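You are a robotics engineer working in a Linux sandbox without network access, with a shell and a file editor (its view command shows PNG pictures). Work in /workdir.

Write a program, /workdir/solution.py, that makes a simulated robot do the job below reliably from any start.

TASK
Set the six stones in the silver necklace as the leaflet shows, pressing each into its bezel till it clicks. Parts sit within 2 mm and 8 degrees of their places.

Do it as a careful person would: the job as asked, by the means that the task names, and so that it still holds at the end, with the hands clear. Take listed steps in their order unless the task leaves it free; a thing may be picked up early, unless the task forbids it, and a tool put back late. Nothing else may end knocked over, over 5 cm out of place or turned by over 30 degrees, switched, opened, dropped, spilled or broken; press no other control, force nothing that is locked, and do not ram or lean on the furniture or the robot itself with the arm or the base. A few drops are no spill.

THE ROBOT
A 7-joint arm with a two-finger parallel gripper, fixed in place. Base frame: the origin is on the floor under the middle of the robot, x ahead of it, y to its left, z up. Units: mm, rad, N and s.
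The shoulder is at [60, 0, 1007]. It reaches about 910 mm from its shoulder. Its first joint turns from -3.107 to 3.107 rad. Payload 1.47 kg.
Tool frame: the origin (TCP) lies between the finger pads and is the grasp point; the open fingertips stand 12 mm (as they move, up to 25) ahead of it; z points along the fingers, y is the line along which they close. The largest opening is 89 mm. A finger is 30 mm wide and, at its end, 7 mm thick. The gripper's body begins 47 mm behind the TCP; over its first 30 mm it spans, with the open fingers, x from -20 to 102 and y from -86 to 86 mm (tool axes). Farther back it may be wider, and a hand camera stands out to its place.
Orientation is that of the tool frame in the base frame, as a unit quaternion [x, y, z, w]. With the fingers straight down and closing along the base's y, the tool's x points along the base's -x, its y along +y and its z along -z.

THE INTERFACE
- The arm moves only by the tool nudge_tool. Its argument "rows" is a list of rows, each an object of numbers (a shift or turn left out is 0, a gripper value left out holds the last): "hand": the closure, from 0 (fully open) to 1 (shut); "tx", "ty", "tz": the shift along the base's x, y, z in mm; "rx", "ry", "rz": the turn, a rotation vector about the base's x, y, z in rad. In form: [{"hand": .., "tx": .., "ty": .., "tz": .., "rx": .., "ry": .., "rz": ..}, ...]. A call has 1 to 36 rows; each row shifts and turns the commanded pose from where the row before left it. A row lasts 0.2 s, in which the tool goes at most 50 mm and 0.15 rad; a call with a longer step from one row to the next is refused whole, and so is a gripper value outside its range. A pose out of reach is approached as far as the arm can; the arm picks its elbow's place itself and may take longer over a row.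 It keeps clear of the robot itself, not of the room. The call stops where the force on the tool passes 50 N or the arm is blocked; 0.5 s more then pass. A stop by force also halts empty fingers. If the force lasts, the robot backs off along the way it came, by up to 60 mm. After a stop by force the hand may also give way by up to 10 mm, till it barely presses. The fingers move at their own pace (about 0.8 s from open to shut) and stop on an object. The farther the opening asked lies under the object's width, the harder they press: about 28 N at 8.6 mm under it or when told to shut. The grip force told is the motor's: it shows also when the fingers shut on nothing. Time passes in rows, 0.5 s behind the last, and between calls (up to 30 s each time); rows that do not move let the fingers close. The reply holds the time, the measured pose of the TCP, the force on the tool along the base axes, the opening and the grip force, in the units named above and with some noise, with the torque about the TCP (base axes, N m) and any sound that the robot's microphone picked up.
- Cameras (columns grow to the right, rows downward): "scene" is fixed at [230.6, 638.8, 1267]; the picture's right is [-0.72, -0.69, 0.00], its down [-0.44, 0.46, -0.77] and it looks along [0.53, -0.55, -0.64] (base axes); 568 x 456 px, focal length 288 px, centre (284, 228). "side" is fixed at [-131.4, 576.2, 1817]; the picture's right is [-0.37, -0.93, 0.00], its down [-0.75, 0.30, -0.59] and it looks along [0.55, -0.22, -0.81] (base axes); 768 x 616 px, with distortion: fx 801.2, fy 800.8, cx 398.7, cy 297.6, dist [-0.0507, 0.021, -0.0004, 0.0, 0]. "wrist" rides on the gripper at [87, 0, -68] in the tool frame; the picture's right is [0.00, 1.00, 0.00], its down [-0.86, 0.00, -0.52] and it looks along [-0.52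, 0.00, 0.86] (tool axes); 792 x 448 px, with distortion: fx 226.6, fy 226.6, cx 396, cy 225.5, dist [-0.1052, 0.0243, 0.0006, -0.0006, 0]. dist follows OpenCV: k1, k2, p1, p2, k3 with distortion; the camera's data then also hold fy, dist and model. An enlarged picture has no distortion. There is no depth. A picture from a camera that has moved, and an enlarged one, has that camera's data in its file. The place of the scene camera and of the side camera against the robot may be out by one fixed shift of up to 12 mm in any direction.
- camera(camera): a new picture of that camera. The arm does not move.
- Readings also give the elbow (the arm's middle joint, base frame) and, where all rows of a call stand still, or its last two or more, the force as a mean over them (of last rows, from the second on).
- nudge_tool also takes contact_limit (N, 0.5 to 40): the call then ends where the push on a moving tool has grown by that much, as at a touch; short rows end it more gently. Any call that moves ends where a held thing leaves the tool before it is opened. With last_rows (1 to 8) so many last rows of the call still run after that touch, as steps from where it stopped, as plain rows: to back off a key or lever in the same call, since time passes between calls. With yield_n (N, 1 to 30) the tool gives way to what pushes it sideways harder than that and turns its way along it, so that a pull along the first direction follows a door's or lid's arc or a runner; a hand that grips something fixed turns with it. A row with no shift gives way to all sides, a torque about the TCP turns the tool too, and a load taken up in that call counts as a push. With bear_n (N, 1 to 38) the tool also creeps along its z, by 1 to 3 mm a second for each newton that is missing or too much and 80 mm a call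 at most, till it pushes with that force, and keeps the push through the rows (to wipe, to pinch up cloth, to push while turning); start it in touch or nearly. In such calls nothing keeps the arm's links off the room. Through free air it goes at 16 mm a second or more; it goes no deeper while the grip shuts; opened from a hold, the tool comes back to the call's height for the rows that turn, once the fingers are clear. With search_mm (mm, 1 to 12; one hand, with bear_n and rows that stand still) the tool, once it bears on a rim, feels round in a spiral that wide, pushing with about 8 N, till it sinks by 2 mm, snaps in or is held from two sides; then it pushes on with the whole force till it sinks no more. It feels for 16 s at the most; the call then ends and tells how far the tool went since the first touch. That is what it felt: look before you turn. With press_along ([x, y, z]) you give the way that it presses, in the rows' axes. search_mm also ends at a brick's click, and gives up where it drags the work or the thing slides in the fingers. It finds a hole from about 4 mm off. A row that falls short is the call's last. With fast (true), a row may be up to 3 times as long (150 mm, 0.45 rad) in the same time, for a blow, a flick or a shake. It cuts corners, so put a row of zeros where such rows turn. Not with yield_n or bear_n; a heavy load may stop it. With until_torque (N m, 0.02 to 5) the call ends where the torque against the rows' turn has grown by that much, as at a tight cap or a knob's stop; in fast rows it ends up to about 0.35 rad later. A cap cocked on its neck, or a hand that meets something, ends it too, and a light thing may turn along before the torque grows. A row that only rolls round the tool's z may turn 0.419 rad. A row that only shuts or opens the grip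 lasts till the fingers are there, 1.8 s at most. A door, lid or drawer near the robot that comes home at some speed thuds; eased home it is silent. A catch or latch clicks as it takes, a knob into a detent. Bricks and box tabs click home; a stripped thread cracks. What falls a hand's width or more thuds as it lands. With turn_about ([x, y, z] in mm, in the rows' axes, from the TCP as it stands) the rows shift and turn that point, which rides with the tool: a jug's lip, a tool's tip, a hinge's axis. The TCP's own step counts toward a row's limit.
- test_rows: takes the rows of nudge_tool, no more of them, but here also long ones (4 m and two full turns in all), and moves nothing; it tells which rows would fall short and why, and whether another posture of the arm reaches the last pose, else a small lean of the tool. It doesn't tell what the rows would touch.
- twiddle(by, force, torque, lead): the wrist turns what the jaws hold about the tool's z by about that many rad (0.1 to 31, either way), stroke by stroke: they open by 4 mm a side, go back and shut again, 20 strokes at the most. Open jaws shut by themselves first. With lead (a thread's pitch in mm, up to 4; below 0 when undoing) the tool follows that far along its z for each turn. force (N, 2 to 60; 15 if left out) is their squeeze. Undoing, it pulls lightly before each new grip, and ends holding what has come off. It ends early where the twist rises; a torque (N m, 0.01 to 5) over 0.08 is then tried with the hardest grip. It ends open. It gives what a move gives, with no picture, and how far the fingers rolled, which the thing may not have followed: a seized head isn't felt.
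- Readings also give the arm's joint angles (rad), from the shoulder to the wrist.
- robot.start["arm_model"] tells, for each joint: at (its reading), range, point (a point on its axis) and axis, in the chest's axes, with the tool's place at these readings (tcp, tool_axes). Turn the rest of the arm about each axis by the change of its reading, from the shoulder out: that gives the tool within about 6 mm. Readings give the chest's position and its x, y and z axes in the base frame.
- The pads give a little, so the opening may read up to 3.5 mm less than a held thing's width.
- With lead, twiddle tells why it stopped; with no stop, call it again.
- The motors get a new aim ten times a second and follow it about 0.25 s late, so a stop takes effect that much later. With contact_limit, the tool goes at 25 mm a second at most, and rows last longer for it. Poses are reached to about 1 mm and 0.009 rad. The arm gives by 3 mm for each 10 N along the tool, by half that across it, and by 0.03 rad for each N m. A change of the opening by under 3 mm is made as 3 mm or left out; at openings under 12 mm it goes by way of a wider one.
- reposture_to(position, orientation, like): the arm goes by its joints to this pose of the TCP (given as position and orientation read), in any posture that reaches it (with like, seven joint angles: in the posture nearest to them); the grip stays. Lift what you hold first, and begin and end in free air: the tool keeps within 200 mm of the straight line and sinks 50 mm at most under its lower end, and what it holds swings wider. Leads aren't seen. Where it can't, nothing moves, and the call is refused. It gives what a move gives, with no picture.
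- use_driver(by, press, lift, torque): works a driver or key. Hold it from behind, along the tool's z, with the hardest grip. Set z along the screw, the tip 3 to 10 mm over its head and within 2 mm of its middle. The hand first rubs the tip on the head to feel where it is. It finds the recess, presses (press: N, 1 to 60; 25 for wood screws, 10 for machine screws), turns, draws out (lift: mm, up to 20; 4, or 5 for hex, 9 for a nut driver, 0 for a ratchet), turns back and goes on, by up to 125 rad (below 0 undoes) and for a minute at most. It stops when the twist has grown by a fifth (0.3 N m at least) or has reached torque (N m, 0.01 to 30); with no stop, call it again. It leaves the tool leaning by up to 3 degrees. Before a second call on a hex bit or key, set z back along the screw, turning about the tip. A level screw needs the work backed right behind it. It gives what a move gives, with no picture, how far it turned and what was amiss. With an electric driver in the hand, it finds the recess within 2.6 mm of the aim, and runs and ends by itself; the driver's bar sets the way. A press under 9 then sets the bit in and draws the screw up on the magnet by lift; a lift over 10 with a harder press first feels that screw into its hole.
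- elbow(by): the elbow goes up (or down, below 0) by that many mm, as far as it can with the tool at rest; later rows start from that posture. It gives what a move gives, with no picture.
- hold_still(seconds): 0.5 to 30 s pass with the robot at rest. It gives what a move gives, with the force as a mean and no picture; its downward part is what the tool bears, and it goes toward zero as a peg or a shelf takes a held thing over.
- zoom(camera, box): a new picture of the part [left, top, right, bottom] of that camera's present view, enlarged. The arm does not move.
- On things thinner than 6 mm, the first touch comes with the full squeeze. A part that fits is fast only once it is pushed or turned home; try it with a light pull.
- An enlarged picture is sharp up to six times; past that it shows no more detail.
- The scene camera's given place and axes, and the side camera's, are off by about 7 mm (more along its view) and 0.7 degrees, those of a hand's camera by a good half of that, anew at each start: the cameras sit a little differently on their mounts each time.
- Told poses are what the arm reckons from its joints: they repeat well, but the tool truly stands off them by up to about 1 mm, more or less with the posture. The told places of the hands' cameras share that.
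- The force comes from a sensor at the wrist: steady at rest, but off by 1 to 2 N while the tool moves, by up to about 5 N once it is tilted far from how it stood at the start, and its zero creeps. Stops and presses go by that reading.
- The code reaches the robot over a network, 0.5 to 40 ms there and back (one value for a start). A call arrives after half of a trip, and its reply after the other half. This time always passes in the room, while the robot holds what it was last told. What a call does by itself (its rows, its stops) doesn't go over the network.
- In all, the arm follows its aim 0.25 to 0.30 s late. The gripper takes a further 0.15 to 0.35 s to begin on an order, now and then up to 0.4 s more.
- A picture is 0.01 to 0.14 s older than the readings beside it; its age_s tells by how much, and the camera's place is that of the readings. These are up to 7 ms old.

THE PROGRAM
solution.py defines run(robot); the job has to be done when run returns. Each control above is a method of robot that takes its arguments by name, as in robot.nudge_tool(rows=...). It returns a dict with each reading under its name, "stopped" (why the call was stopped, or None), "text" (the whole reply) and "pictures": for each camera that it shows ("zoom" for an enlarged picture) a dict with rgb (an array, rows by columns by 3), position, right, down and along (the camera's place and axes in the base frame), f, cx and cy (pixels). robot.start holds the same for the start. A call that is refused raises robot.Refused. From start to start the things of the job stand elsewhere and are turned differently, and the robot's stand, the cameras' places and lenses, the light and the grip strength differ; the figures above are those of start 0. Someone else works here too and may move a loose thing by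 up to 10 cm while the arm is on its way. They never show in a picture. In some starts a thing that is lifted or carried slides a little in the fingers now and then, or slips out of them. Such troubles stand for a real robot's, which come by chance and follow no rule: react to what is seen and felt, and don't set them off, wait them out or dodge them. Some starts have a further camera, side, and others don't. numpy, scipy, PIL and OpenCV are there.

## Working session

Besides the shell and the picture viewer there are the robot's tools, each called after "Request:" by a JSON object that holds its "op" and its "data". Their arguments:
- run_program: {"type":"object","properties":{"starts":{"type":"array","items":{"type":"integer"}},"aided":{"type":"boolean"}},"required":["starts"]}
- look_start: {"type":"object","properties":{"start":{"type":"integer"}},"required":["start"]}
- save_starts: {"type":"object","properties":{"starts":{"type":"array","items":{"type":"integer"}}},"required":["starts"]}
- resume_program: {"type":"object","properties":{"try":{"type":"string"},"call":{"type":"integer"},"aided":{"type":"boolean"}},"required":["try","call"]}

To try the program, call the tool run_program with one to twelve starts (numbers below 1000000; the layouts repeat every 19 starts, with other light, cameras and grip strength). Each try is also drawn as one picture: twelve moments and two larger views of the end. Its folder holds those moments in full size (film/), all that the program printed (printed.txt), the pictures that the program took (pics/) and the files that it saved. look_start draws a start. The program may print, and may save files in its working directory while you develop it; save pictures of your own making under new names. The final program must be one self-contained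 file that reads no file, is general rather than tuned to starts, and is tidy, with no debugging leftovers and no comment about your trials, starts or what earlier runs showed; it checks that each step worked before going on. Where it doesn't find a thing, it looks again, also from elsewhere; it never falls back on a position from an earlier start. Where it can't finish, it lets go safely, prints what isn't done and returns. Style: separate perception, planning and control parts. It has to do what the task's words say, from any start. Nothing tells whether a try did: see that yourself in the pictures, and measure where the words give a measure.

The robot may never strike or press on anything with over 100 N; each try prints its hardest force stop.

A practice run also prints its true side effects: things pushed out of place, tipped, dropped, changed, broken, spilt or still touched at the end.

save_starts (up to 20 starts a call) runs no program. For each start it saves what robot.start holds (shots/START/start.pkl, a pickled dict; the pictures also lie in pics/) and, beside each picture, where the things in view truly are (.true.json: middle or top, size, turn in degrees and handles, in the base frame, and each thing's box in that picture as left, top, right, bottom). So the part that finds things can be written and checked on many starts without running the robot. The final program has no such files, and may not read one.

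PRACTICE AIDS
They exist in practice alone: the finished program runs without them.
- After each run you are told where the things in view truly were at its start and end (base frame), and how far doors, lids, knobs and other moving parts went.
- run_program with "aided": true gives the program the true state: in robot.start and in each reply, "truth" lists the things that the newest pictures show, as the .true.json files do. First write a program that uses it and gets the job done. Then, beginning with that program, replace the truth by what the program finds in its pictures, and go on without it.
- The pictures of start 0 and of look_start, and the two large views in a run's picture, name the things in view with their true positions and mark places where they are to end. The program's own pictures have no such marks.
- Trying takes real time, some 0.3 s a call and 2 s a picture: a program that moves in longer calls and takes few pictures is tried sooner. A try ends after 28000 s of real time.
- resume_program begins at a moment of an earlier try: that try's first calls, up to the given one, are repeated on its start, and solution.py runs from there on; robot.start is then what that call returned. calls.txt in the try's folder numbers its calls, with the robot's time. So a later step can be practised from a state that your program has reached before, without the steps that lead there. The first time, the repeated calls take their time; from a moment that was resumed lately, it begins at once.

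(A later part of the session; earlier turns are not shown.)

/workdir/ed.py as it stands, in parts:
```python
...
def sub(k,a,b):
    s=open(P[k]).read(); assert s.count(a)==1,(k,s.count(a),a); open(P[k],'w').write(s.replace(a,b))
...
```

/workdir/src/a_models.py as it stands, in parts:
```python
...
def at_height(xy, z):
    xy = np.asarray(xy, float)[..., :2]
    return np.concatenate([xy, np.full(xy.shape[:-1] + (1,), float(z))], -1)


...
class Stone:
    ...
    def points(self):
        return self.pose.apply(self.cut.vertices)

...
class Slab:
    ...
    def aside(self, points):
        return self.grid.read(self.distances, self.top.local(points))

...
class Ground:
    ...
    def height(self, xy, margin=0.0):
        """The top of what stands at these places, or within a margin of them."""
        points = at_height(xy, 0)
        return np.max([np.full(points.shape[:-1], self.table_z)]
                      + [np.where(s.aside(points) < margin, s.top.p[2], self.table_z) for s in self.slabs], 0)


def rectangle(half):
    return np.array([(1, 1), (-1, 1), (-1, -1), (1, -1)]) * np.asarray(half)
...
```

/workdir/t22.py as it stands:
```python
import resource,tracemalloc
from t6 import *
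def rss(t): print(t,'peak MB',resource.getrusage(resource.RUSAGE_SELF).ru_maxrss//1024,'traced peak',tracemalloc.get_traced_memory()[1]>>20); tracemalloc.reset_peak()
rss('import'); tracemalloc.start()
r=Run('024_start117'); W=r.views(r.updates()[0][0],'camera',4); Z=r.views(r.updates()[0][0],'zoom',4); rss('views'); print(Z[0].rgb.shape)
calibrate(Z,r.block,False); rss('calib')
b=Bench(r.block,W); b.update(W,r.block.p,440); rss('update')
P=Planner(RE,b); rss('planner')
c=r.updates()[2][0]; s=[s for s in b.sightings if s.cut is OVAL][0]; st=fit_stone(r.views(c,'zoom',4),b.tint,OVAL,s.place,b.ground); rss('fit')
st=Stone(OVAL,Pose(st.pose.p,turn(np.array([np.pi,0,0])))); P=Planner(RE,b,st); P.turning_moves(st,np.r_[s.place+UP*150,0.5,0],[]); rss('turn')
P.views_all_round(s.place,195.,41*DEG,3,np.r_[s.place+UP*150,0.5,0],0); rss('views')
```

```bash
cd /workdir && cat src/f_plan.py
```

```text
# ======================================================================
# Planning
# ======================================================================
# A stance is a pose of the tool with its jaws closing level: the TCP's x, y and z, the heading of the
# hand's camera side, and the pitch, which lifts that side. Most functions take many stances at once.

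FULL_OPENING = 88.8
FINGER_HALF = 15.0
CAMERA_PLACE = np.array([87.0, 0.0, -68.0])
CAMERA_AXES = np.array([[0.0, 1.0, 0.0], [-0.856, 0.0, -0.518], [-0.518, 0.0, 0.856]]).T


def tool_axes(stances):
    (cos_h, cos_p), (sin_h, sin_p) = (np.moveaxis(f(stances[..., 3:]), -1, 0) for f in (np.cos, np.sin))
    return np.stack([np.stack([cos_p * cos_h, cos_p * sin_h, sin_p], -1),
                     np.stack([sin_h, -cos_h, np.zeros_like(cos_h)], -1),
                     np.stack([sin_p * cos_h, sin_p * sin_h, -cos_p], -1)], -1)


def tool_pose(stance):
    return Pose(stance[:3], tool_axes(stance))


def placed(stances, points):
    """Where points of the tool frame are in these stances."""
    return points @ np.swapaxes(tool_axes(stances), -1, -2) + stances[..., None, :3]


def stances_with(point, at, headings, pitches):
    """The stances that bring a point of the tool frame to a place."""
    angles = np.stack(np.broadcast_arrays(headings, pitches), -1)
    axes = tool_axes(np.concatenate([np.zeros(angles.shape[:-1] + (3,)), angles], -1))
    return np.concatenate([at - np.einsum("...ij,...j->...i", axes, point), angles], -1)


def raised(stances, by):
    return stances + np.array([0, 0, by, 0, 0])


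def combinations_of(*choices):
    return [a.ravel() for a in np.meshgrid(*choices, indexing="ij")]


def finger_length(opening):
    """How far the fingertips stand ahead of the TCP."""
    return np.interp(opening, (0, 20, 35, 50, 89), (24.9, 25.7, 25.0, 23.2, 12.0))


def make_hand():
    """Points on the hand as rows of x, y, z, the room that each needs, and how it moves with the jaws."""
    def part(xs, ys, zs, room, inner=0.0, outer=0.0, tip=0.0):
        return [(x, side * y, z, room, side * inner, side * outer, tip)
                for x in xs for y in ys for z in zs for side in (1, -1)]

    edge, ends = np.linspace(-FINGER_HALF, FINGER_HALF, 9), (-FINGER_HALF, FINGER_HALF)
    rows = part(edge, (0,), (0,), 0, inner=0.5, tip=1) + part(edge, (3.5, 7), (0,), 0, outer=0.5, tip=1)
    rows += part(ends, (0, 7), (-5,), 0, outer=0.5, tip=1) + part(ends, (0,), (-10, -18, -26), 0, outer=0.5, tip=1)
    rows += part(edge[::2], (12.5,), (-10, -18, -26), 0, outer=0.5, tip=1)
    rows += part(ends, (0,), (0,), 0)                        # nothing tall may stand between the jaws
    for z in np.linspace(-10, -60, 9):                       # the fingers' links
        y = np.interp(-z, (10, 42), (14, 50))
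        rows += part(np.linspace(-20, 20, 5), (y,), (z,), 3, outer=0.5)
        rows += part((-20, 20), np.arange(y - 11, 0, -11)[:3], (z,), 3, outer=0.5)
    rows += part((-11, 0, 11), (6, 19, 32), (-48,), 5)       # the body
    for x, z in ((22, -48), (24, -61), (26, -75), (28, -88), (30, -100), (33, -128), (37, -155)):
        rows += part((-x, x), np.linspace(6, 52, 5), (z,), 5) + part((-x / 2, 0, x / 2), (52,), (z,), 5)
    rows += part((77, 94, 111), (7, 21), (-68, -85, -101), 4) + part((42, 60), (10,), (-85,), 5)     # the camera
    rows += part((-42, -56), (6, 18), (-86, -104, -123), 4)
    return np.array(rows)


HAND = make_hand()


def hand_points(narrowest, widest):
    """The hand's points in the tool frame, with all that the fingers sweep between two openings."""
    narrowest, widest = (np.asarray(w, float)[..., None] for w in (narrowest, widest))
    y = HAND[:, 1] + HAND[:, 4] * narrowest + HAND[:, 5] * widest
    return np.stack(np.broadcast_arrays(HAND[:, 0], y, HAND[:, 2] + HAND[:, 6] * finger_length(narrowest)), -1)


def by_cost(prior, surcharge, batch=80):
    """Yields (cost, index), cheapest first. The surcharge is worked out only where it can matter."""
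    order = np.argsort(prior)[:np.isfinite(prior).sum()]
    waiting = []
    for start in range(0, len(order), batch):
        part = order[start:start + batch]
        waiting = sorted(waiting + list(zip(prior[part] + surcharge(part), part)))
        bound = prior[order[start + batch]] if start + batch < len(order) else 1e9
        while waiting and waiting[0][0] <= bound:
            yield waiting.pop(0)


class Reach:
    """Which stances the arm takes with its elbow up and its last joint clear of its stops."""
    UPPER_ARM, FOREARM, WRIST_BACK, WRIST_ASIDE, THICKNESS = 297.7, 351.2, 247.0, 76.0, 50.0

    def __init__(self, shoulder):
        self.shoulder = shoulder

    def radius(self, places):
        return np.linalg.norm(places[..., :2] - self.shoulder[:2], axis=-1)

    def outward(self, places):
        return np.arctan2(places[..., 1] - self.shoulder[1], places[..., 0] - self.shoulder[0])

    def spin(self, stances):
        return stances[..., 3] - self.outward(stances)

    def unwound(self, stances):
        """The same poses, with the headings that the last joint comes to without a full turn."""
        stances = stances.copy()
        stances[..., 3] = self.outward(stances) + wrap(self.spin(stances))
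        return stances

    def eased(self, stance):
        """The stance, shifted toward or away from the robot to where the hand can turn any way."""
        radius = self.radius(stance)
        return stance + np.r_[(np.clip(radius, 390, 580) - radius) * level(self.outward(stance)), 0, 0]

    def joints(self, stances):
        """The end of the hand's axis, the wrist and the elbow."""
        along = tool_axes(stances)[..., 2]
        end = wrist = stances[..., :3] - self.WRIST_BACK * along
        for _ in range(4):
            span = np.linalg.norm(wrist - self.shoulder, axis=-1, keepdims=True)
            line = (wrist - self.shoulder) / span
            ahead = (span ** 2 + self.UPPER_ARM ** 2 - self.FOREARM ** 2) / (2 * span)
            rise = np.sqrt(np.maximum(self.UPPER_ARM ** 2 - ahead ** 2, 0))
            elbow = self.shoulder + ahead * line + rise * unit(UP - line[..., 2:] * line)
            back = elbow - wrist
            wrist = end + self.WRIST_ASIDE * unit(back - along * (back * along).sum(-1, keepdims=True))
        return end, wrist, elbow

    def allows(self, stances):
        end, wrist, elbow = self.joints(stances)
        axes = tool_axes(stances)
        aside = np.einsum("...i,...ij->...j", end - wrist, axes)
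        twist = np.arctan2(aside[..., 1], aside[..., 0])
        span = np.linalg.norm(wrist - self.shoulder, axis=-1)
        straight = (unit(wrist - elbow) * axes[..., 2]).sum(-1) > np.cos(28 * DEG)
        return ((span < 641) & (self.radius(wrist) > 215) & ~straight
                & (np.abs(twist) < 152 * DEG) & (np.abs(twist - self.spin(stances)) < 75 * DEG))

    def points(self, stances):
        """Points on the undersides of the wrist and the forearm."""
        end, wrist, elbow = self.joints(stances)
        middles = [0.8 * end + 0.2 * stances[..., :3], end, wrist, 0.7 * wrist + 0.3 * elbow]
        ways = np.array([-UP] + [unit(level(i * np.pi / 4) - UP * (i % 2)) for i in range(8)])
        return np.concatenate([middle[..., None, :] + self.THICKNESS * ways for middle in middles], -2)


@dataclass
class Grip:
    """A way to take a stone."""
    stance: np.ndarray
    width: float
    opening: float
    stone: Stone

    @cached_property
    def held(self):
        """The stone in the tool frame."""
        return Stone(self.stone.cut, tool_pose(self.stance).inverse() @ self.stone.pose)

    def as_made(self, place):
        """The grip that results with the TCP at this place; the jaws centre the stone."""
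        miss = tool_pose(self.stance).local(place) * [1, 0, 1]
        return Grip(np.r_[tool_pose(self.stance).apply(miss), self.stance[3:]], self.width, self.opening, self.stone)


@dataclass
class Move:
    """A stone's way from where it lies to where it is let go."""
    grip: Grip
    release: np.ndarray
    cost: float
    crowding: float          # the part of the cost that comes from things near the hand


def pinch(stone, hand_heading):
    """Where jaws of that heading meet a stone, and the cost of their being askew; or None.

    For each jaw it gives the best point to hold and the two ends of the line along which it touches.
    """
    across = level(hand_heading - np.pi / 2) @ stone.pose.R
    slant = np.arcsin(min(abs(across[2]), 1.0))
    if slant > 68 * DEG:
        return stone.pose.apply(np.outer((1, -1), UP) * STONE_HEIGHT / 2)[None], 0.3 + (np.pi / 2 - slant)
    if slant > 25 * DEG:
        return None
    across, outline = unit(across[:2]), stone.cut.outline
    weights = np.exp(np.outer((1, -1), outline @ across) / 0.2)
    feet = weights @ outline / weights.sum(1, keepdims=True)
    best = (1 + np.clip(2 * stone.pose.R[2, 2], -1, 1)) / 2
    touch = [at_height(feet, share * STONE_WALL - STONE_HEIGHT / 2) for share in (best, 0.1, 0.9)]
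    return stone.pose.apply(np.array(touch)), 1.5 * slant + 1.2 * angle_between(feet[0] - feet[1], across)


class Planner:
    """Chooses stances and routes that keep clear of what stands on the bench."""
    PITCHES = np.array([-40, -33, -29, -25, -21, -12, 0, 12, 18, 24, 35, 45, 55, 62, 66]) * DEG
    ALL_ROUND = np.arange(0, 360, 15) * DEG
    RELEASE_GAP = 6.0        # the jaws open by this much to let go
    ROUTE_ROOM = 10.0
    SWELLING = 4.0           # by this much a carved outline may be larger than the thing
    CEILING = 235.0          # over the table

    def __init__(self, reach, bench, without=None):
        self.reach, self.bench = reach, bench
        self.ground = bench.ground
        self.tall, self.small = (Ground(-1e4, slabs) for slabs in bench.obstacles(without))
        self.everything = self.ground.plus(self.tall.slabs + self.small.slabs)

    def body(self, stances, tool_points):
        """The points of the hand, of what it holds and of the forearm, and the room that each needs."""
        arm = self.reach.points(stances)
        room = np.r_[HAND[:, 3], np.zeros(tool_points.shape[-2] - len(HAND)), np.full(arm.shape[-2], 10.0)]
        return np.concatenate([placed(stances, tool_points), arm], -2), room

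    def crowding(self, stances, narrowest, widest, extra_room=0.0):
        """A cost for coming near things; infinite where the hand would run into one."""
        points, room = self.body(stances, hand_points(narrowest, widest))
        gaps = [things.distance(points) - extra_room for things in (self.ground, self.tall, self.small)]
        ground, tall, small = ((gap - room).min(-1) for gap in gaps)
        cost = (0.025 * np.maximum(7 - tall, 0) ** 2 + 0.15 * np.maximum(3 - small, 0)
                + 0.3 * np.maximum(1.3 - ground, 0))
        return np.where((ground < 0.6) | (gaps[1].min(-1) < -self.SWELLING), np.inf, cost)

    def effort(self, stances, start):
        """A small cost for turning the hand far; infinite out of reach."""
        turned, wound = np.abs(stances[..., 3] - start[..., 3]), np.abs(self.reach.spin(stances))
        cost = 0.02 * turned + 0.1 * np.maximum(wound - 2.2, 0)
        return np.where(self.reach.allows(stances), cost, np.inf)

    # ---- Routes ----

    def route(self, start, goal, opening, held=None):
        """Stances that lead straight up, across as low as is clear, and straight down; or None."""
        tool_points = hand_points(opening, opening)
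        if held is not None:
            tool_points = np.vstack([tool_points, held.points[::3]])

        def upright(stance):
            return stance * [1, 1, 1, 1, 0]

        first, last = self.reach.eased(start), self.reach.eased(goal)
        middle = self.reach.eased(upright(first + last) / 2)
        for via in ([], [upright(start), upright(goal)], [first, last], [upright(start), middle, upright(goal)],
                    [first, upright(first), middle, upright(last), last]):
            path = self.lifted(spaced([start] + via + [goal], 24.0, 0.14), tool_points)
            allowed = self.reach.allows(path)
            highest = max(self.ground.table_z + self.CEILING, start[2] + 1)
            if allowed[allowed.argmax():].all() and path[:, 2].max() <= highest:
                return np.vstack([path[:1], path[:1], path, path[-1:], path[-1:], goal])
        return None

    def lift_to_clear(self, stances, tool_points, margin):
        """How far these stances have to be raised for the hand to clear everything by a margin."""
        points, room = self.body(stances, tool_points)
        return (self.everything.height(points, room + margin) + room + margin - points[..., 2]).max(-1)

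    def lifted(self, path, tool_points):
        """The path raised to the lowest arch that clears everything."""
        lift = self.lift_to_clear(path, tool_points, self.ROUTE_ROOM)
        needed = np.maximum(path[:, 2], ndimage.maximum_filter1d(path[:, 2] + lift, 3))
        index = np.arange(len(path))
        chords = [np.interp(index, (a, b), needed[[a, b]], -np.inf, -np.inf) for a in index for b in index[a + 1:]]
        path[:, 2] = np.max(chords + [needed], 0)
        return path

    # ---- Places to look from ----

    def lookouts(self, target, height, slant, bearings, start):
        """For each bearing, the best stance that puts the camera there with the target in sight, and its cost."""
        eye_z = self.ground.table_z + height
        found = []
        for bearing in bearings:
            eye = at_height(target + level(bearing) * np.tan(slant) * (eye_z - target[2]), eye_z)
            offsets, pitches = combinations_of(np.array([0, 35, -35, 70, -70, 110, -110, 145, -145, 180]) * DEG,
                                               np.array([0, 15, 30]) * DEG)
            stances = self.reach.unwound(stances_with(CAMERA_PLACE, eye, bearing + offsets, pitches))
            sight = (target - eye) @ tool_axes(stances) @ CAMERA_AXES
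            right, down = sight[:, :2].T / np.maximum(sight[:, 2], 1e-3)
            shown = (np.abs(right) < 1.0) & (down > -0.7) & (down < np.where(np.abs(right) < 0.2, 0.3, 0.05))
            ray = target + np.linspace(0.15, 0.9, 16)[:, None] * (eye - target)
            hidden = np.maximum(14 - self.everything.distance(ray[1:]).min(), 0) / 10
            prior = self.effort(stances, start) + 0.1 * np.abs(offsets) + 0.3 * pitches + hidden
            prior[~shown] = np.inf
            best = next(by_cost(prior, lambda i: self.crowding(stances[i], FULL_OPENING, FULL_OPENING, 12.0), 4), None)
            if best:
                found.append((bearing, stances[best[1]], best[0]))
        return found

    def views_from_above(self, target, height, start):
        """Stances for a view from nearly straight above, the best first."""
        bearings = start[3] + np.arange(0, 360, 60) * DEG
        return [c[1] for c in sorted(self.lookouts(target, height, 6 * DEG, bearings, start), key=lambda c: c[2])]

    def views_all_round(self, target, height, slant, count, start, offset):
        """Stances for views from all sides, in the order to take them."""
        def cost(choice):
            apart = [abs(wrap(a[0] - b[0])) for a, b in itertools.combinations(choice, 2)]
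            return sum(c[2] for c in choice) + np.sum(1.5 / np.array(apart))

        bearings = self.reach.outward(target) + offset + np.arange(0, 360, 30) * DEG
        around = self.lookouts(target, height, slant, bearings, start)
        around = min(itertools.combinations(around, min(count, len(around))), key=cost)
        stances = sorted((c[1] for c in around), key=lambda stance: stance[3])
        return stances[::-1] if stances and abs(stances[-1][3] - start[3]) < abs(stances[0][3] - start[3]) else stances

    # ---- Taking stones and letting them go ----

    def grips(self, stone, headings, pitches, shifts, depths, failed):
        """All ways to take the stone with these choices: stances, widths, openings and first costs."""
        parts = [np.zeros((0, 8))]
        for hand_heading in headings:
            touch, skew = pinch(stone, hand_heading) or (None, None)
            if touch is None:
                continue
            across = level(hand_heading - np.pi / 2)
            extent = stone.points @ across
            width, length = np.ptp(extent), finger_length(np.ptp(extent))
            middle = touch[0].mean(0)
            middle += across * ((extent.max() + extent.min()) / 2 - middle @ across)
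            pitch, shift, depth, gap = combinations_of(pitches, shifts, depths, (12.0, 5.0))
            stances = stances_with(np.stack([shift, 0 * shift, length - depth], -1), middle, hand_heading, pitch)
            on_pads = (touch[:, None] - stances[:, None, :3]) @ tool_axes(stances)
            bites = np.minimum(length - on_pads[..., 2], FINGER_HALF - np.abs(on_pads[..., 0])).min(-1)
            overhang = np.abs(((stone.pose.p - stances[:, :3]) * tool_axes(stances)[..., 0]).sum(1)) - 12.0
            cost = (skew + 0.12 * np.maximum(4 - bites[0], 0) + 0.2 * np.maximum(overhang, 0) + 0.006 * np.abs(shift)
                    + 0.03 * (12 - gap))
            usable = (bites.max(0) > 2.2) & (stances[:, 2] - fingers_below(pitch, width) > self.ground.table_z + 0.6)
            parts.append(np.column_stack([stances, np.full(len(gap), width), width + gap, cost])[usable])
        table = np.vstack(parts)
        stances = self.reach.unwound(table[:, :5])
        for earlier in failed:
            table[:, 7] += 0.7 * (np.abs(stances - earlier) < [20, 20, 20, 0.4, 0.3]).all(1)
        return stances, table[:, 5], table[:, 6], table[:, 7]

    def moves(self, stone, grips, start, release_for):
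        """The cheapest few moves with unlike grips."""
        stances, widths, openings, prior = grips
        prior = prior + self.effort(stances, start)
        moves, tried = [], set()
        for cost, i in by_cost(prior, lambda part: self.crowding(stances[part], widths[part], openings[part])):
            kind = round(stances[i, 3], 2), round(stances[i, 4] * 4)
            if kind not in tried:
                tried.add(kind)
                grip = Grip(stances[i], widths[i], openings[i], stone)
                moves += [Move(grip, release, cost + extra, cost - prior[i]) for extra, release in release_for(grip)]
            if len(moves) >= 10 or len(tried) >= 16:
                break
        return sorted(moves, key=lambda move: move.cost)

    def setting_moves(self, stone, bezel, start, failed):
        """Ways to carry an upright stone into its bezel."""
        yaw = heading(stone.pose.R[:, 0])
        headings = [yaw + angle + side for angle in stone.cut.grip_angles for side in (np.pi / 2, -np.pi / 2)]
        stances, widths, openings, prior = self.grips(stone, headings, np.array([0, 12, 24]) * DEG,
                                                      (0, 4, -4, 8, -8, 11.5, -11.5), (4.0, 2.8), failed)
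        grips = stances, widths, openings, prior + 3 * stances[:, 4]
        return self.moves(stone, grips, start, lambda grip: self.seatings(grip, bezel, grip.stance)[:1])

    def seatings(self, grip, bezel, start):
        """The stances that lay a held stone in its bezel, as (cost, stance), cheapest first."""
        seat, count = bezel.seat(self.bench.block), bezel.cut.symmetry or 24
        turns = heading(seat.R[:, 0]) - heading(grip.stone.pose.R[:, 0]) + np.arange(count) * 2 * np.pi / count
        stances = self.reach.unwound(stances_with(grip.held.pose.p, seat.p, grip.stance[3] + turns, grip.stance[4]))
        costs = (self.effort(stances, start)
                 + self.crowding(raised(stances, 1.0), grip.width, grip.width + self.RELEASE_GAP))
        return [(costs[i], stances[i]) for i in np.argsort(costs) if np.isfinite(costs[i])]

    def turning_moves(self, stone, start, failed):
        """Ways to lay a stone down in a roomy place, as near to upright as the wrist can turn it."""
        axis = stone.pose.R[:, 2]
        base = heading(axis) if abs(axis[2]) < 0.99 else heading(stone.pose.R[:, 0])
        stances, widths, openings, prior = self.grips(stone, base + self.ALL_ROUND, self.PITCHES,
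                                                      np.arange(-15, 16, 2.5), (2.6, 3.3, 4.0, 6.5), failed)
        axes = tool_axes(stances)
        held = (stone.points[::4] - stances[:, None, :3]) @ axes
        hope = np.min([self.landing(stone.cut, held, axis @ axes, widths, pitch) for pitch in self.PITCHES], 0)
        grips = stances, widths, openings, prior + hope + 0.05 * np.abs(stances[:, 4])

        def release_for(grip):
            return list(itertools.islice(self.releases(grip, grip.stance), 1))

        return self.moves(stone, grips, start, release_for)

    @staticmethod
    def landing(cut, points, axis, width, pitch):
        """The cost of letting a stone go at that pitch: the turns that it will still need, and its fall.

        The stone's points and axis are in the tool frame. On its side a stone stays only if it is set
        down gently; else it rolls on to its dome.
        """
        up = np.array([np.sin(pitch), 0.0, -np.cos(pitch)])
        tilt = np.arccos(np.clip(axis @ up, -1, 1)) / DEG
        heights = points @ up
        fall = np.maximum(heights.min(-1) + fingers_below(pitch, width) + 0.8, 0)
        on_end = np.maximum(np.ptp(heights, axis=-1) - cut.width(cut.grip_angles[0]) - 1.5, 0)
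        teeters = np.minimum(0.25 * fall + 0.1 * on_end, 0.8) * (np.abs(tilt - 80) < 25)
        turns = np.interp(tilt, (0, 30, 42, 55, 65, 82, 91, 96, 101, 108, 170),
                          (0, 0.12, 0.25, 0.7, 1.9, 1.9, 1.35, 1.35, 1.9, 3.0, 2.9))
        return turns + teeters + 0.04 * fall + 0.05 * abs(pitch)

    def releases(self, grip, start):
        """Yields (cost beyond the best pitch's, stance) for laying a held stone down, cheapest first."""
        held = grip.held
        spots, spot_costs = self.roomy_spots
        landings = np.array([self.landing(held.cut, held.points, held.pose.R[:, 2], grip.width, p)
                             for p in self.PITCHES])
        below = np.array([max(-(held.points @ [np.sin(p), 0, -np.cos(p)]).min(), fingers_below(p, grip.width))
                          for p in self.PITCHES])
        spot, headings, pitch = combinations_of(np.arange(len(spots)), self.ALL_ROUND, np.arange(len(self.PITCHES)))
        stances = self.reach.unwound(stances_with(held.pose.p, spots[spot], headings, self.PITCHES[pitch]))
        stances[:, 2] = spots[spot, 2] + below[pitch]
        sideways = np.abs(np.abs(self.reach.spin(stances)) - np.pi / 2)
        prior = (landings[pitch] - landings.min() + spot_costs[spot] + self.effort(stances, start) + 0.05 * sideways
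                 + 0.001 * np.linalg.norm(stances[:, :2] - start[:2], axis=1))
        if held.cut.symmetry == 1:
            prior += (landings[pitch] < 1.0) * 0.25 * np.maximum(self.turn_to_come(held, stances) - 0.7, 0)

        def crowding(part):
            return self.crowding(raised(stances[part], 1.5), grip.width, grip.width + 12)

        for cost, i in by_cost(prior, crowding, 40):
            yield cost, stances[i]

    def turn_to_come(self, held, stances):
        """How far the wrist will have to turn a stone that is let go in these stances, to fit its bezel."""
        block = self.bench.block
        yaws = heading((tool_axes(stances) @ held.pose.R[:, 0]).T) - self.reach.outward(stances)
        return np.abs(wrap(heading(block.R[:, 0]) - self.reach.outward(block.p) - yaws))

    @cached_property
    def roomy_spots(self):
        """Level places on the table or the pad with room all round, and a cost for each."""
        grid = Grid(self.bench.middle, 330, 6.0)
        heights = self.everything.height(grid.xy)
        room = np.max([-grid.outside(np.abs(heights - z) < 0.5)
                       for z in (self.ground.table_z, self.ground.table_z + PAD_HEIGHT)], 0)
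        edge = -self.bench.clutter.grid.read(self.bench.clutter.grid.outside(self.bench.clutter.table), grid.xy)
        cost = (0.02 * np.maximum(55 - room, 0) + 0.03 * np.maximum(90 - edge, 0)
                + 0.004 * np.maximum(np.abs(self.reach.radius(grid.xy) - 500) - 100, 0)
                + 0.003 * np.maximum(np.linalg.norm(grid.xy - self.bench.middle[:2], axis=-1) - 180, 0))
        cost[room < 22] = np.inf
        spots, costs = [], []
        while len(spots) < 14 and np.isfinite(cost.min()):
            best = np.unravel_index((cost - 0.001 * room).argmin(), cost.shape)
            spots.append(at_height(grid.xy[best], heights[best]))
            costs.append(cost[best])
            cost[np.linalg.norm(grid.xy - grid.xy[best], axis=-1) < 40] = np.inf
        return np.reshape(spots, (-1, 3)), np.array(costs)

    # ---- Work with the shut fingertips ----

    def poke(self, point, start):
        """The best stance for pressing on a point, or None."""
        headings, pitches = combinations_of(start[3] + self.ALL_ROUND, np.array([0, 12, 24]) * DEG)
        tips = np.stack([-FINGER_HALF * np.sign(pitches), 0 * pitches, finger_length(0 * pitches)], -1)
        stances = self.reach.unwound(stances_with(tips, point, headings, pitches))
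        best = next(by_cost(self.effort(stances, start) + 3 * pitches,
                            lambda part: self.crowding(raised(stances[part], 3.0), 0.0, 0.0), 6), None)
        return best and stances[best[1]]

    def pushes(self, stone, start, most):
        """Yields the first and last stances for pushing a stone with a finger's back to where it can be taken.

        Neither the push nor the grip after it is more crowded than `most`. A stone on the pad or the
        block is not pushed, since these might slide along.
        """
        headings, pitches, sides, offsets, lengths = combinations_of(
            start[3] + self.ALL_ROUND, np.array([0, 12, 18, 24, 35]) * DEG, (1, -1), (0, 6, -6, 12, -12), (35, 70))
        tips = np.stack([offsets, 0 * offsets, finger_length(0 * offsets)], -1)
        stances = stances_with(tips, stone.pose.p, headings, pitches)
        bottom = stone.points[:, 2].min()
        stances[:, 2] = bottom + 2.0 + fingers_below(pitches, 0.0)
        ways = tool_axes(stances)[..., 1] * sides[:, None]
        behind = ((stone.pose.p - stone.points) @ ways.T).max(0) + 14.0
        first, last = (self.reach.unwound(stances + np.pad(ways * run[:, None], ((0, 0), (0, 2))))
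                       for run in (-behind, 6.0 + lengths - behind))
        track = stone.pose.p + (ways * lengths[:, None])[:, None] * np.linspace(0.2, 1.0, 8)[:, None]
        usable = ((self.everything.height(track, 0.7 * stone.cut.radius).max(1) < bottom + 2.0)
                  & ((offsets + FINGER_HALF) * np.sin(pitches) < 7.5) & (bottom < self.ground.table_z + 3.0))
        ends = track[:, -1]
        prior = (self.effort(first, start) + self.effort(last, start) + pitches + 0.02 * np.abs(offsets)
                 + 0.015 * lengths + 0.01 * np.abs(self.reach.radius(ends) - 500)
                 - 0.03 * self.tall.distance(ends, far=60.0))

        def crowding(part):
            return self.crowding(np.linspace(first[part], last[part], 5), 0.0, 0.0).max(0)

        tried = []
        for cost, i in by_cost(np.where(usable, prior, np.inf), crowding, 40):
            if cost - prior[i] < most and len(tried) < 6 and not count_near(tried, ends[i], 12.0):
                tried.append(ends[i])
                moves = self.turning_moves(Stone(stone.cut, Pose(ends[i], stone.pose.R)), start, [])
                if moves and moves[0].crowding < most:
                    yield first[i], last[i]


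def fingers_below(pitch, opening):
    """How far the fingers' lowest corner is under the TCP."""
    return finger_length(opening) * np.cos(pitch) + FINGER_HALF * np.abs(np.sin(pitch))


def spaced(stances, step, swing):
    """The stances with more between them, so that no shift or turn is longer than these."""
    path = [stances[0]]
    for a, b in zip(stances, stances[1:]):
        count = max(np.linalg.norm((b - a)[:3]) / step, np.linalg.norm((b - a)[3:]) / swing, 1)
        path += list(np.linspace(a, b, int(np.ceil(count)) + 1)[1:])
```

```bash
cd /workdir && cat src/g_control.py
```

```text
# ======================================================================
# Control
# ======================================================================

class Setback(Exception):
    """A step did not go as planned."""


class Arm:
    """The robot's arm, gripper and hand camera. Every move starts from the measured pose."""
    SQUEEZE = 9.0            # the opening asked lies this far under a stone's width

    def __init__(self, robot):
        self.robot, self.reading = robot, robot.start
        chest = Pose(np.array(robot.start["chest position"], float), np.array(robot.start["chest axes"], float).T)
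        self.reach = Reach(chest.apply(np.array(robot.start["arm_model"]["point"][1], float)))
        self.clicks = 0

    @property
    def pose(self):
        axes = Rotation.from_quat(self.reading["orientation"]).as_matrix()
        return Pose(np.array(self.reading["position"], float), axes)

    @property
    def stance(self):
        pose = self.pose
        wound = self.reach.outward(pose.p) - self.reading["joint angles"][6]
        hand_heading = wound + wrap(heading(pose.R[:, 1]) + np.pi / 2 - wound)
        return np.r_[pose.p, hand_heading, np.arctan2(pose.R[2, 0], -pose.R[2, 2])]

    @property
    def opening(self):
        return self.reading["gripper_width"]

    @property
    def twisted(self):
        return abs(self.reading["joint angles"][2]) > 0.6

    def holds(self, width):
        return -4.5 < self.opening - width < 2.0 and self.reading["grip_force"] > 8.0

    def call(self, control, **arguments):
        try:
            reply = getattr(self.robot, control)(**arguments)
        except self.robot.Refused as refusal:
            raise Setback(f"{control} was refused ({refusal})") from refusal
        self.clicks += any(word in str(reply.get("heard", "")) for word in ("snap", "click"))
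        return reply

    def nudge(self, rows, **options):
        """Runs the rows, and gives the reason if they were stopped."""
        for first in range(0, len(rows), 36):
            self.reading = self.call("nudge_tool", rows=rows[first:first + 36], **options)
            if self.reading["stopped"]:
                break
        return self.reading["stopped"]

    def rows_through(self, stances):
        poses = [self.pose] + [tool_pose(stance) for stance in stances]
        return [dict(zip(("tx", "ty", "tz", "rx", "ry", "rz"), map(float, np.r_[b.p - a.p, rotvec_of(b.R @ a.R.T)])))
                for a, b in zip(poses, poses[1:])]

    def can_follow(self, path):
        """Whether the arm would pass through all these stances."""
        picks = np.unique(np.linspace(0, len(path) - 1, 36).round().astype(int))
        return "fall short" not in self.call("test_rows", rows=self.rows_through(path[picks]))["text"]

    def follow(self, path):
        stopped = self.nudge(self.rows_through(spaced([self.stance] + list(path), 40.0, 0.145)[1:]) + [{}])
        if stopped or np.linalg.norm(self.pose.p - path[-1][:3]) > 12:
            raise Setback(f"a move was cut short ({stopped or 'out of reach'})")

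    def rise(self, by):
        count = int(np.ceil(max(by, 0.0) / 12))
        self.nudge([{"tz": by / count} for _ in range(count)] + [{}])

    def lower(self, stance, beyond=0.0, step=2.0):
        """Lines up over a stance and goes down to it and `beyond`, but stops at a touch.

        Gives how far above the stance the tool stayed.
        """
        here, goal = self.stance, raised(stance, -beyond)
        rows = self.rows_through(spaced([here, np.r_[goal[:2], here[2], goal[3:]], goal], step, 0.05)[1:])
        if np.abs(here - goal)[3:].max() < 0.012:
            rows = [{key: row[key] for key in ("tx", "ty", "tz")} for row in rows]
        self.nudge(rows + [{}], contact_limit=2.5)
        return self.pose.p[2] - stance[2]

    def open_to(self, opening):
        self.nudge([{"hand": float(np.clip(1 - opening / FULL_OPENING, 0, 1))}])

    def grasp(self, width):
        self.open_to(width - self.SQUEEZE)
        self.nudge([{}])

    def feel_for_hole(self):
        self.nudge([{}] * 4, bear_n=6, search_mm=4, press_along=[0, 0, -1])

    def bear_down(self, force):
        self.nudge([{}] * 7, bear_n=force, press_along=[0, 0, -1])

    def tug(self):
        """Lifts what is held with a light pull. Tells whether it came along."""
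        return not self.nudge([{"tz": 1.0}] * 8 + [{}], contact_limit=4.0)

    def slide(self, shift):
        """Moves level, but stops at anything that does not give way."""
        self.nudge([{"tx": shift[0] / 30, "ty": shift[1] / 30}] * 30 + [{}], contact_limit=8.0)

    def untwist(self):
        """Brings the elbow back over the line from shoulder to wrist. The hand ends where it was."""
        stance, like = self.stance, np.array(self.reading["joint angles"])
        like[::2] = self.reach.outward(self.reach.joints(stance)[1]), 0.0, 0.0, -self.reach.spin(stance)
        with suppress(Setback):
            self.reading = self.call("reposture_to", position=self.reading["position"],
                                     orientation=self.reading["orientation"], like=like.tolist())

    def picture(self):
        return self.call("camera", camera="wrist")["pictures"]["wrist"]

    def enlarged(self, box):
        return self.call("zoom", camera="wrist", box=box)["pictures"]["zoom"]
```

```bash
cd /workdir && cat src/h_job.py
```

```text
# ======================================================================
# The job
# ======================================================================

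@dataclass
class Progress:
    """What has been tried with the stone at hand, so that the same thing is not tried for ever."""
    near: np.ndarray                                  # where the stone should be
    clicks: int                                       # the clicks that were heard before it was begun
    duds: list = field(default_factory=list)          # places where a close look was of no use
    alarms: list = field(default_factory=list)        # places from which the stone seemed to have gone
    failed_grips: list = field(default_factory=list)
    failed_bezels: list = field(default_factory=list)
    pressed_again: bool = False
    put_off: int = 0                                  # how often it was moved to a better place though upright
    pushes: int = 0


class Job:
    TRIES = 28               # for each stone
    HOVER = 9.0              # the height from which a stone is lowered into its bezel
    MISHAPS = (Setback, ValueError, IndexError, cv2.error)

    def __init__(self, robot):
        self.arm = Arm(robot)
        self.start_views = [View(picture) for picture in robot.start["pictures"].values()]
        self.start_height = self.arm.pose.p[2]
        self.lens = View(robot.start["pictures"]["wrist"])
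        self.lens_on_tool = self.arm.pose.inverse() @ self.lens.told
        self.mount, self.bench, self.planner = np.zeros(6), None, None
        self.progress, self.grip = None, None

    # ---- Looking ----

    def wide_view(self):
        return View(self.arm.picture(), self.mount)

    def close_view(self, target, half):
        """An enlarged view of what lies within `half` of the target."""
        self.lens.pose = self.arm.pose @ self.lens_on_tool
        reach = max(half * self.lens.focal[0] / self.lens.pose.local(target)[2], 37.0)
        size = np.array(self.lens.rgb.shape[1::-1])
        middle = np.clip(self.lens.project(target), 30, size - 30)
        box = np.r_[np.maximum(middle - reach, 0), np.minimum(middle + reach, size)]
        return View(self.arm.enlarged([int(edge) for edge in box]), self.mount)

    def replan(self, without=None):
        self.planner = Planner(self.arm.reach, self.bench, without)

    def travel(self, goal, held=None):
        """Goes to a stance. Where there is little room, the last of the way down is felt."""
        path = self.planner.route(self.arm.stance, goal, self.arm.opening, held)
        if path is None or not self.arm.can_follow(path):
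            raise Setback("no clear way")
        lift = self.planner.lift_to_clear(goal, hand_points(self.arm.opening, self.arm.opening), 4.0)
        if lift < 4.0:
            return self.arm.follow(path)
        self.arm.follow(np.vstack([path[:-1], raised(goal, lift)]))
        if self.arm.lower(goal) > 2.0:
            raise Setback("the hand met something on the way down")

    def straighten(self):
        """Undoes the twist that the arm gathers in going round things. The hand sways, so it rises first."""
        if self.arm.twisted:
            lift = self.planner.lift_to_clear(self.arm.stance, hand_points(0.0, FULL_OPENING), 55.0)
            if self.arm.pose.p[2] + lift < self.bench.table_z + Planner.CEILING:
                self.arm.rise(lift)
                self.arm.untwist()

    def visit(self, stances, opening=FULL_OPENING):
        """Goes to each stance that it can get to, and yields there."""
        self.arm.open_to(opening)
        for stance in stances:
            self.straighten()
            try:
                self.travel(stance)
            except Setback:
                continue
            yield stance

    def find_block(self):
        """A rough pose of the block on which views from two places agree; the leaflet shows blocks too.

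        As long as nothing is known of the table, the hand keeps the height that it started at.
        """
        reach = self.arm.reach
        seen = [(view, guess) for view in self.start_views for guess in block_guesses(view)]
        bearings = [reach.outward(guess.p) for _, guess in seen[:1]] + list(np.array([20, 50, 80, -10, -40]) * DEG)
        spin = np.copysign(2.0, reach.spin(self.arm.stance))
        for bearing in bearings:
            place = at_height(reach.shoulder + 440 * level(bearing), self.start_height)
            self.arm.follow([np.r_[place, bearing + spin, 0.2]])
            view = self.wide_view()
            for guess in block_guesses(view):
                if any(np.linalg.norm(guess.p - other.p) < 70 and np.linalg.norm(view.pose.p - earlier.pose.p) > 100
                       for earlier, other in seen):
                    return guess
                seen.append((view, guess))
        raise Setback("the necklace's block was not found")

    def get_bearings(self):
        """Finds the block, the table's height and how the camera truly sits on the hand."""
        self.withdraw()
        self.arm.untwist()
        block = self.find_block()
        outward = self.arm.reach.outward(block.p)
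        place = block.p + UP * 165 - 30 * level(outward)
        way = np.sign(self.arm.reach.spin(self.arm.stance)) or 1.0
        self.arm.follow([np.r_[at_height(place, self.start_height), outward + way * 125 * DEG, 0.0]])
        self.arm.untwist()
        wide, close = [], []
        for spin, pitch in ((125, 0), (45, 22), (-45, 0), (-125, 22)):
            self.arm.follow([np.r_[place, outward + way * spin * DEG, pitch * DEG]])
            wide.append(self.wide_view())
            close.append(self.close_view(block.p, 115))
        again = [g.p for view in wide for g in block_guesses(view)[:1] if np.linalg.norm(g.p - block.p) < 70]
        block = Pose(np.median(again + [block.p], 0), block.R)
        block, self.mount, share = calibrate(close, block, height_known=False)
        if share < 0.55:
            raise Setback("the block's outline was not clear")
        for view in wide:
            view.remount(self.mount)
        self.bench = Bench(block, wide)
        self.bench.update(wide, block.p, 440)
        self.replan()

        heights = []
        for side in (-way, way):
            spot = block.apply(np.array([45.0 * side, -50.0, 0.0]))
            stance = self.planner.poke(spot, np.r_[spot, outward + side * 1.4, 0.0])
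            for above in self.visit([] if stance is None else [raised(stance, 20.0)], 0.0):
                close.append(self.wide_view())
                heights.append(self.arm.lower(raised(above, -20.0), 6.0))
                self.arm.rise(20.0)
        heights = [height for height in heights if abs(height) < 4.5]
        if not heights:
            raise Setback("the block's top was not felt where it was seen")
        self.bench.block, self.mount, share = calibrate(close, block.shifted(UP * np.mean(heights)), height_known=True)
        if share < 0.35:
            raise Setback("the block's outline was not clear")
        self.replan()

    def survey(self, target, offset=0.0):
        """Looks the table over round a place."""
        stances = self.planner.views_all_round(target, 255.0, 30 * DEG, 4, self.arm.stance, offset)
        views = [self.wide_view() for _ in self.visit(stances)]
        if len(views) < 2:
            raise Setback("no place to look from")
        self.bench.update(views, target, 330 if len(views) > 3 else 120)
        self.replan()

    def inspect(self, sighting, offset):
        """Looks at a sighting from above and from three sides. Gives the stone, or None."""
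        def nearest(sightings, least):
            places = [s.place for s in sightings if s.cut is cut and s.score > least and bench.is_loose(s.place)]
            return min(places, key=lambda p: np.linalg.norm(p - place), default=None)

        cut, place, bench = sighting.cut, sighting.place, self.bench
        wide, close = [], []
        for _ in self.visit(self.planner.views_from_above(place, 195.0, self.arm.stance)):
            wide.append(self.wide_view())
            found = nearest(spot_stones(wide, bench.tint, bench.ground, place, 120), 0.4)
            place = place if found is None else found
            close.append(self.close_view(place, 28))
            break
        for _ in self.visit(self.planner.views_all_round(place, 195.0, 41 * DEG, 3, self.arm.stance, offset)):
            wide.append(self.wide_view())
            close.append(self.close_view(place, 28))
        if len(wide) < 2:
            return None
        bench.update(wide, place, 200 if len(wide) > 3 else 60)
        self.replan()
        found = nearest(bench.sightings, 0.0)
        if found is None or np.linalg.norm(found - place) > 15:
            return None
        stone = fit_stone(close, bench.tint, cut, found, bench.ground)
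        fits = stone is not None and stone.misfit < 0.45 and np.linalg.norm((stone.pose.p - found)[:2]) < 12
        return stone if fits else None

    def find_stone(self, cut, attempt):
        """A loose stone of that cut; or None, after a look that may help the next time."""
        def cost(sighting):
            return (0.2 * count_near(duds, sighting.place, 8.0) - min(sighting.score, 0.7)
                    + 0.0003 * np.linalg.norm((sighting.place - near)[:2]))

        bench, near, duds = self.bench, self.progress.near, self.progress.duds
        sighting = min((s for s in bench.sightings if s.cut is cut), key=cost, default=None)
        if sighting is not None and cost(sighting) < -0.2:
            stone = self.inspect(sighting, attempt * 10 * DEG)
            if stone and (not stone.doubtful or bench.bezel_under(stone) or count_near(duds, stone.pose.p, 12)):
                return stone
            duds.append(sighting.place)
            return None
        aside = 170 * level(self.arm.reach.outward(bench.middle) + np.pi / 2)
        targets = (near, bench.middle, bench.middle + aside, near, bench.middle - aside)
        del duds[:len(duds) // 3]
        self.survey(at_height(targets[attempt % len(targets)], bench.table_z), attempt * 10 * DEG)
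        return None

    # ---- Handling ----

    def choose(self, moves):
        """The first of the moves that the arm can make from here, or None."""
        for move in moves:
            grip = move.grip
            legs = [self.planner.route(self.arm.stance, grip.stance, grip.opening),
                    self.planner.route(grip.stance, move.release, grip.width, grip.held)]
            if all(leg is not None for leg in legs) and self.arm.can_follow(np.vstack(legs)):
                return move
        return None

    def has_gone(self, stone):
        """Looks whether the stone under the hand was moved. A second alarm at one place is not believed."""
        alarms = self.progress.alarms
        if count_near(alarms, stone.pose.p, 3.0):
            return False
        if stone_is_there(self.close_view(stone.pose.p, 28), self.bench.tint, stone, self.planner.ground):
            return False
        alarms.append(stone.pose.p)
        return True

    def take(self, grip):
        """Closes the fingers on a stone. Gives the grip as it truly came about."""
        stone, failed = grip.stone, self.progress.failed_grips
        failed.append(grip.stance)
        self.arm.open_to(grip.opening)
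        clear = stone.points[:, 2].max() + 6 + fingers_below(grip.stance[4], grip.width)
        self.travel(raised(grip.stance, clear - grip.stance[2]))
        if self.has_gone(stone):
            failed.pop()
            raise Setback("the stone is no longer where it was")
        if self.arm.lower(grip.stance, 0.2) > 1.8:
            raise Setback("the fingers met something on the way down")
        if self.arm.reading["stopped"]:
            self.arm.rise(0.6)
        grip = grip.as_made(self.arm.pose.p)
        self.arm.grasp(grip.width)
        if not self.arm.holds(grip.width):
            raise Setback("the fingers did not close on the stone")
        failed.pop()
        self.bench.forget(stone.pose.p)
        self.grip = grip
        return grip

    def push(self, stone, crowding):
        """Pushes a stone toward the open, if that crowds the hand less than given. Tells whether it tried."""
        for first, last in self.planner.pushes(stone, self.arm.stance, crowding):
            path = self.planner.route(self.arm.stance, first, 0.0)
            if path is not None and self.arm.can_follow(np.vstack([path, last])):
                self.progress.pushes += 1
                self.arm.open_to(0.0)
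                self.travel(raised(first, 22.0))
                if self.arm.lower(first) < 2.0:
                    self.arm.slide(last - first)
                self.arm.rise(25.0)
                self.replan()
                return True
        return False

    def check_hold(self, grip):
        if not self.arm.holds(grip.width):
            raise Setback("the stone left the fingers")

    def let_go(self, grip, gap):
        """Opens the fingers, lets the stone come to rest between them, and draws them up."""
        self.arm.open_to(grip.width + gap)
        self.arm.nudge([{}] * 3)
        self.grip = None
        self.bench.expect(grip.stone.cut, self.arm.pose.apply(grip.held.pose.p))
        self.arm.rise(24.0)
        self.replan()

    def lay_down(self, grip, release):
        self.travel(raised(release, 7.0), grip.held)
        self.check_hold(grip)
        self.arm.lower(release, 3.0, 1.0)
        self.let_go(grip, 7.0)

    def lay_aside(self, grip):
        """Lays a held stone down at the best place that the arm can get to."""
        for _, release in itertools.islice(self.planner.releases(grip, self.arm.stance), 8):
            path = self.planner.route(self.arm.stance, release, grip.width, grip.held)
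            if path is not None and self.arm.can_follow(path):
                return self.lay_down(grip, release)
        raise Setback("no place to lay the stone down")

    def hover_over(self, grip, bezel):
        """Brings the held stone over its bezel, wherever the block now is. Gives the stance that seats it."""
        seat = None
        for _ in range(5):
            seats = self.planner.seatings(grip, bezel, self.arm.stance)
            if not seats:
                break
            if seat is not None and np.abs(seats[0][1] - seat).max() < 2.0:
                return seats[0][1]
            seat = seats[0][1]
            self.travel(raised(seat, self.HOVER), grip.held)
            self.check_hold(grip)
            block = track_block([self.wide_view()], self.bench.block)
            if block is None:
                self.arm.rise(120.0)
                block, seat = track_block([self.wide_view()], self.bench.block), None
            self.bench.block = block or self.bench.block
            self.replan(grip.stone)
        return None

    def insert(self, grip, bezel):
        """Lays the held stone in its bezel. Where it will not go in, it is laid aside instead."""
        seat = self.hover_over(grip, bezel)
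        if seat is not None:
            short = self.arm.lower(seat, 0.7, 1.5)
            if short > 1.0:
                self.arm.feel_for_hole()
                short = self.arm.pose.p[2] - seat[2]
            self.check_hold(grip)
            if short < 2.0 and np.linalg.norm((self.arm.pose.p - seat[:3])[:2]) < 5.0:
                self.let_go(grip, Planner.RELEASE_GAP)
                return True
            self.arm.rise(self.HOVER + 3)
        self.lay_aside(grip)
        return False

    def press(self, bezel, seen=False):
        """Presses the stone that lies in a bezel till it clicks, and feels whether it is home.

        Without a click, the height of its top counts only if the stone was seen to lie right.
        """
        top = bezel.seat(self.bench.block).p + UP * STONE_HEIGHT / 2
        self.bench.forget(top)
        self.replan(Stone(bezel.cut, bezel.seat(self.bench.block)))
        stance, clicks = self.planner.poke(top, self.arm.stance), self.arm.clicks
        if stance is None:
            raise Setback("the bezel is out of reach")
        self.arm.open_to(0.0)
        if (np.abs(self.arm.stance - raised(stance, 16.0)) > [13, 13, 12, 0.1, 0.1]).any():
            self.travel(raised(stance, 8.0))
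        before = after = self.arm.lower(stance, 4.0, 1.5)
        if -2.4 < before < 2.6:
            for force in (20, 27, 34):
                self.arm.bear_down(force)
                if self.arm.clicks > clicks:
                    break
            self.arm.rise(16.0)
            after = self.arm.lower(stance, 4.0, 1.5)
        self.arm.rise(16.0)
        highest = 0.3 if self.arm.clicks > self.progress.clicks else -0.8 if seen else -np.inf
        if -2.6 < after < highest:
            self.bench.filled.append(bezel)
        else:
            self.bench.expect(bezel.cut, top)
        self.replan()

    def recover(self):
        """After a setback: lays down what is held, and draws the hand up."""
        grip, self.grip = self.grip, None
        if grip is not None and self.arm.holds(grip.width):
            try:
                return self.lay_aside(grip)
            except self.MISHAPS:
                here = self.arm.stance
                self.arm.lower(raised(here, self.bench.table_z + fingers_below(here[4], grip.width) - here[2]))
        if grip is not None:
            self.bench.expect(grip.stone.cut, self.arm.pose.apply(grip.held.pose.p))
        if self.arm.opening < 60:
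            self.arm.open_to(min(self.arm.opening + 10, 45))
        self.arm.rise(25.0)
        self.replan()

    # ---- The order of the work ----

    def plan_for(self, stone, bezels):
        """The move into one of the bezels, with that bezel; else the best move to an open place, with None."""
        start, failed = self.arm.stance, self.progress.failed_grips
        if stone.tilt < 6 * DEG:
            choosy = self.progress.put_off < 2
            for bezel in () if choosy and stone.doubtful else bezels:
                moves = self.planner.setting_moves(stone, bezel, start, failed)
                move = self.choose(m for m in moves if m.cost < 1.5 or not choosy)
                if move is not None:
                    return move, bezel
            self.progress.put_off += 1
        return self.choose(self.planner.turning_moves(stone, start, failed)), None

    def advance(self, stone):
        """Takes a stone one step on its way."""
        bench, progress = self.bench, self.progress
        bezels = [bezel for bezel in BEZELS if bezel.cut is stone.cut and bezel not in bench.filled]
        bezels.sort(key=progress.failed_bezels.count)
        seat = bench.bezel_under(stone)
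        if seat is not None and not progress.pressed_again:
            progress.pressed_again = True
            return self.press(seat, seen=True)
        self.straighten()
        self.replan(stone)
        move, bezel = self.plan_for(stone, bezels)
        crowding = np.inf if move is None else move.crowding
        stuck = move is None or (progress.failed_grips and crowding > 1.5)
        if stuck and seat is None and progress.pushes < 4 and self.push(stone, crowding - 0.8):
            return
        if move is None:
            progress.duds.append(stone.pose.p)
            raise Setback("no way to take the stone")
        grip = self.take(move.grip)
        progress.pressed_again = False
        if seat is not None and not self.arm.tug():
            bench.filled.append(seat)
            self.let_go(grip, Planner.RELEASE_GAP)
        elif bezel is None:
            self.lay_down(grip, move.release)
        elif self.insert(grip, bezel):
            self.press(bezel)
        else:
            progress.failed_bezels.append(bezel)

    def set_stone(self, cut):
        """Fills one more bezel of that cut. Tells whether it did."""
        done, self.progress = len(self.bench.filled), Progress(self.bench.middle, self.arm.clicks)
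        for attempt in range(self.TRIES):
            stone = None
            try:
                stone = self.find_stone(cut, attempt)
                if stone is not None:
                    self.advance(stone)
            except self.MISHAPS as mishap:
                print(f"{cut.name}: {mishap}")
                self.recover()
            if len(self.bench.filled) > done:
                return True
            if stone is not None:
                self.progress.near = self.arm.pose.p
        return False

    def run(self):
        for _ in range(4):
            try:
                self.get_bearings()
                self.survey(at_height((self.bench.pad or self.bench.block).p, self.bench.table_z))
                break
            except self.MISHAPS as mishap:
                print(f"Getting my bearings: {mishap}")
        else:
            return
        for bezel in BEZELS:
            if not self.set_stone(bezel.cut):
                break

    def withdraw(self):
        self.arm.rise(self.start_height - self.arm.pose.p[2])
        self.arm.open_to(FULL_OPENING)

    @property
    def empty_bezels(self):
        return [bezel for bezel in BEZELS if self.bench is None or bezel not in self.bench.filled]


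def run(robot):
    job = Job(robot)
    try:
        job.run()
    except Job.MISHAPS as mishap:
        print(f"I cannot go on: {mishap}")
    job.withdraw()
    for bezel in job.empty_bezels:
        print(f"Not done: the {bezel.cut.name} stone is not set in the {bezel.name} bezel.")
    if not job.empty_bezels:
        print("All six stones are set.")
```

```bash
cd /workdir && cat ed.py && cp -r src src_v4 && python3 t22.py && python3 - <<'E'
from ed import *
sub('A','''        points = at_height(xy, 0)
        return np.max([np.full(points.shape[:-1], self.table_z)]
                      + [np.where(s.aside(points) < margin, s.top.p[2], self.table_z) for s in self.slabs], 0)
''','''        points = at_height(xy, 0)
        found = np.full(points.shape[:-1], self.table_z)
        for slab in self.slabs:
            found = np.maximum(found, np.where(slab.aside(points) < margin, slab.top.p[2], self.table_z))
        return found
''')
sub('F','''        held = (stone.points[::4] - stances[:, None, :3]) @ axes
''','''        held = stone.points[::4] @ axes
        held -= stances[:, None, :3] @ axes
''')
E
python3 t22.py
```

```text
P={k:f'/workdir/src/{n}.py' for k,n in dict(A='a_models',B='b_percept',C='c_stones',D='d_survey',E='e_bench',F='f_plan',G='g_control',H='h_job').items()}; P['dev']='/workdir/dev.py'
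def sub(k,a,b):
    s=open(P[k]).read(); assert s.count(a)==1,(k,s.count(a),a); open(P[k],'w').write(s.replace(a,b))
def between(k,a,b,new):
    s=open(P[k]).read(); assert s.count(a)==1,(k,s.count(a),a); i=s.index(a); j=s.index(b,i+1) if b else len(s); open(P[k],'w').write(s[:i]+new+s[j:])
import peak MB 98 traced peak 0
views peak MB 137 traced peak 20
(447, 792, 3)
calib peak MB 177 traced peak 53
update peak MB 302 traced peak 175
planner peak MB 302 traced peak 169
fit peak MB 340 traced peak 210
turn peak MB 351 traced peak 219
views peak MB 351 traced peak 143
import peak MB 98 traced peak 0
views peak MB 137 traced peak 20
(447, 792, 3)
calib peak MB 177 traced peak 53
update peak MB 293 traced peak 167
planner peak MB 298 traced peak 169
fit peak MB 334 traced peak 202
turn peak MB 348 traced peak 219
views peak MB 348 traced peak 143
```

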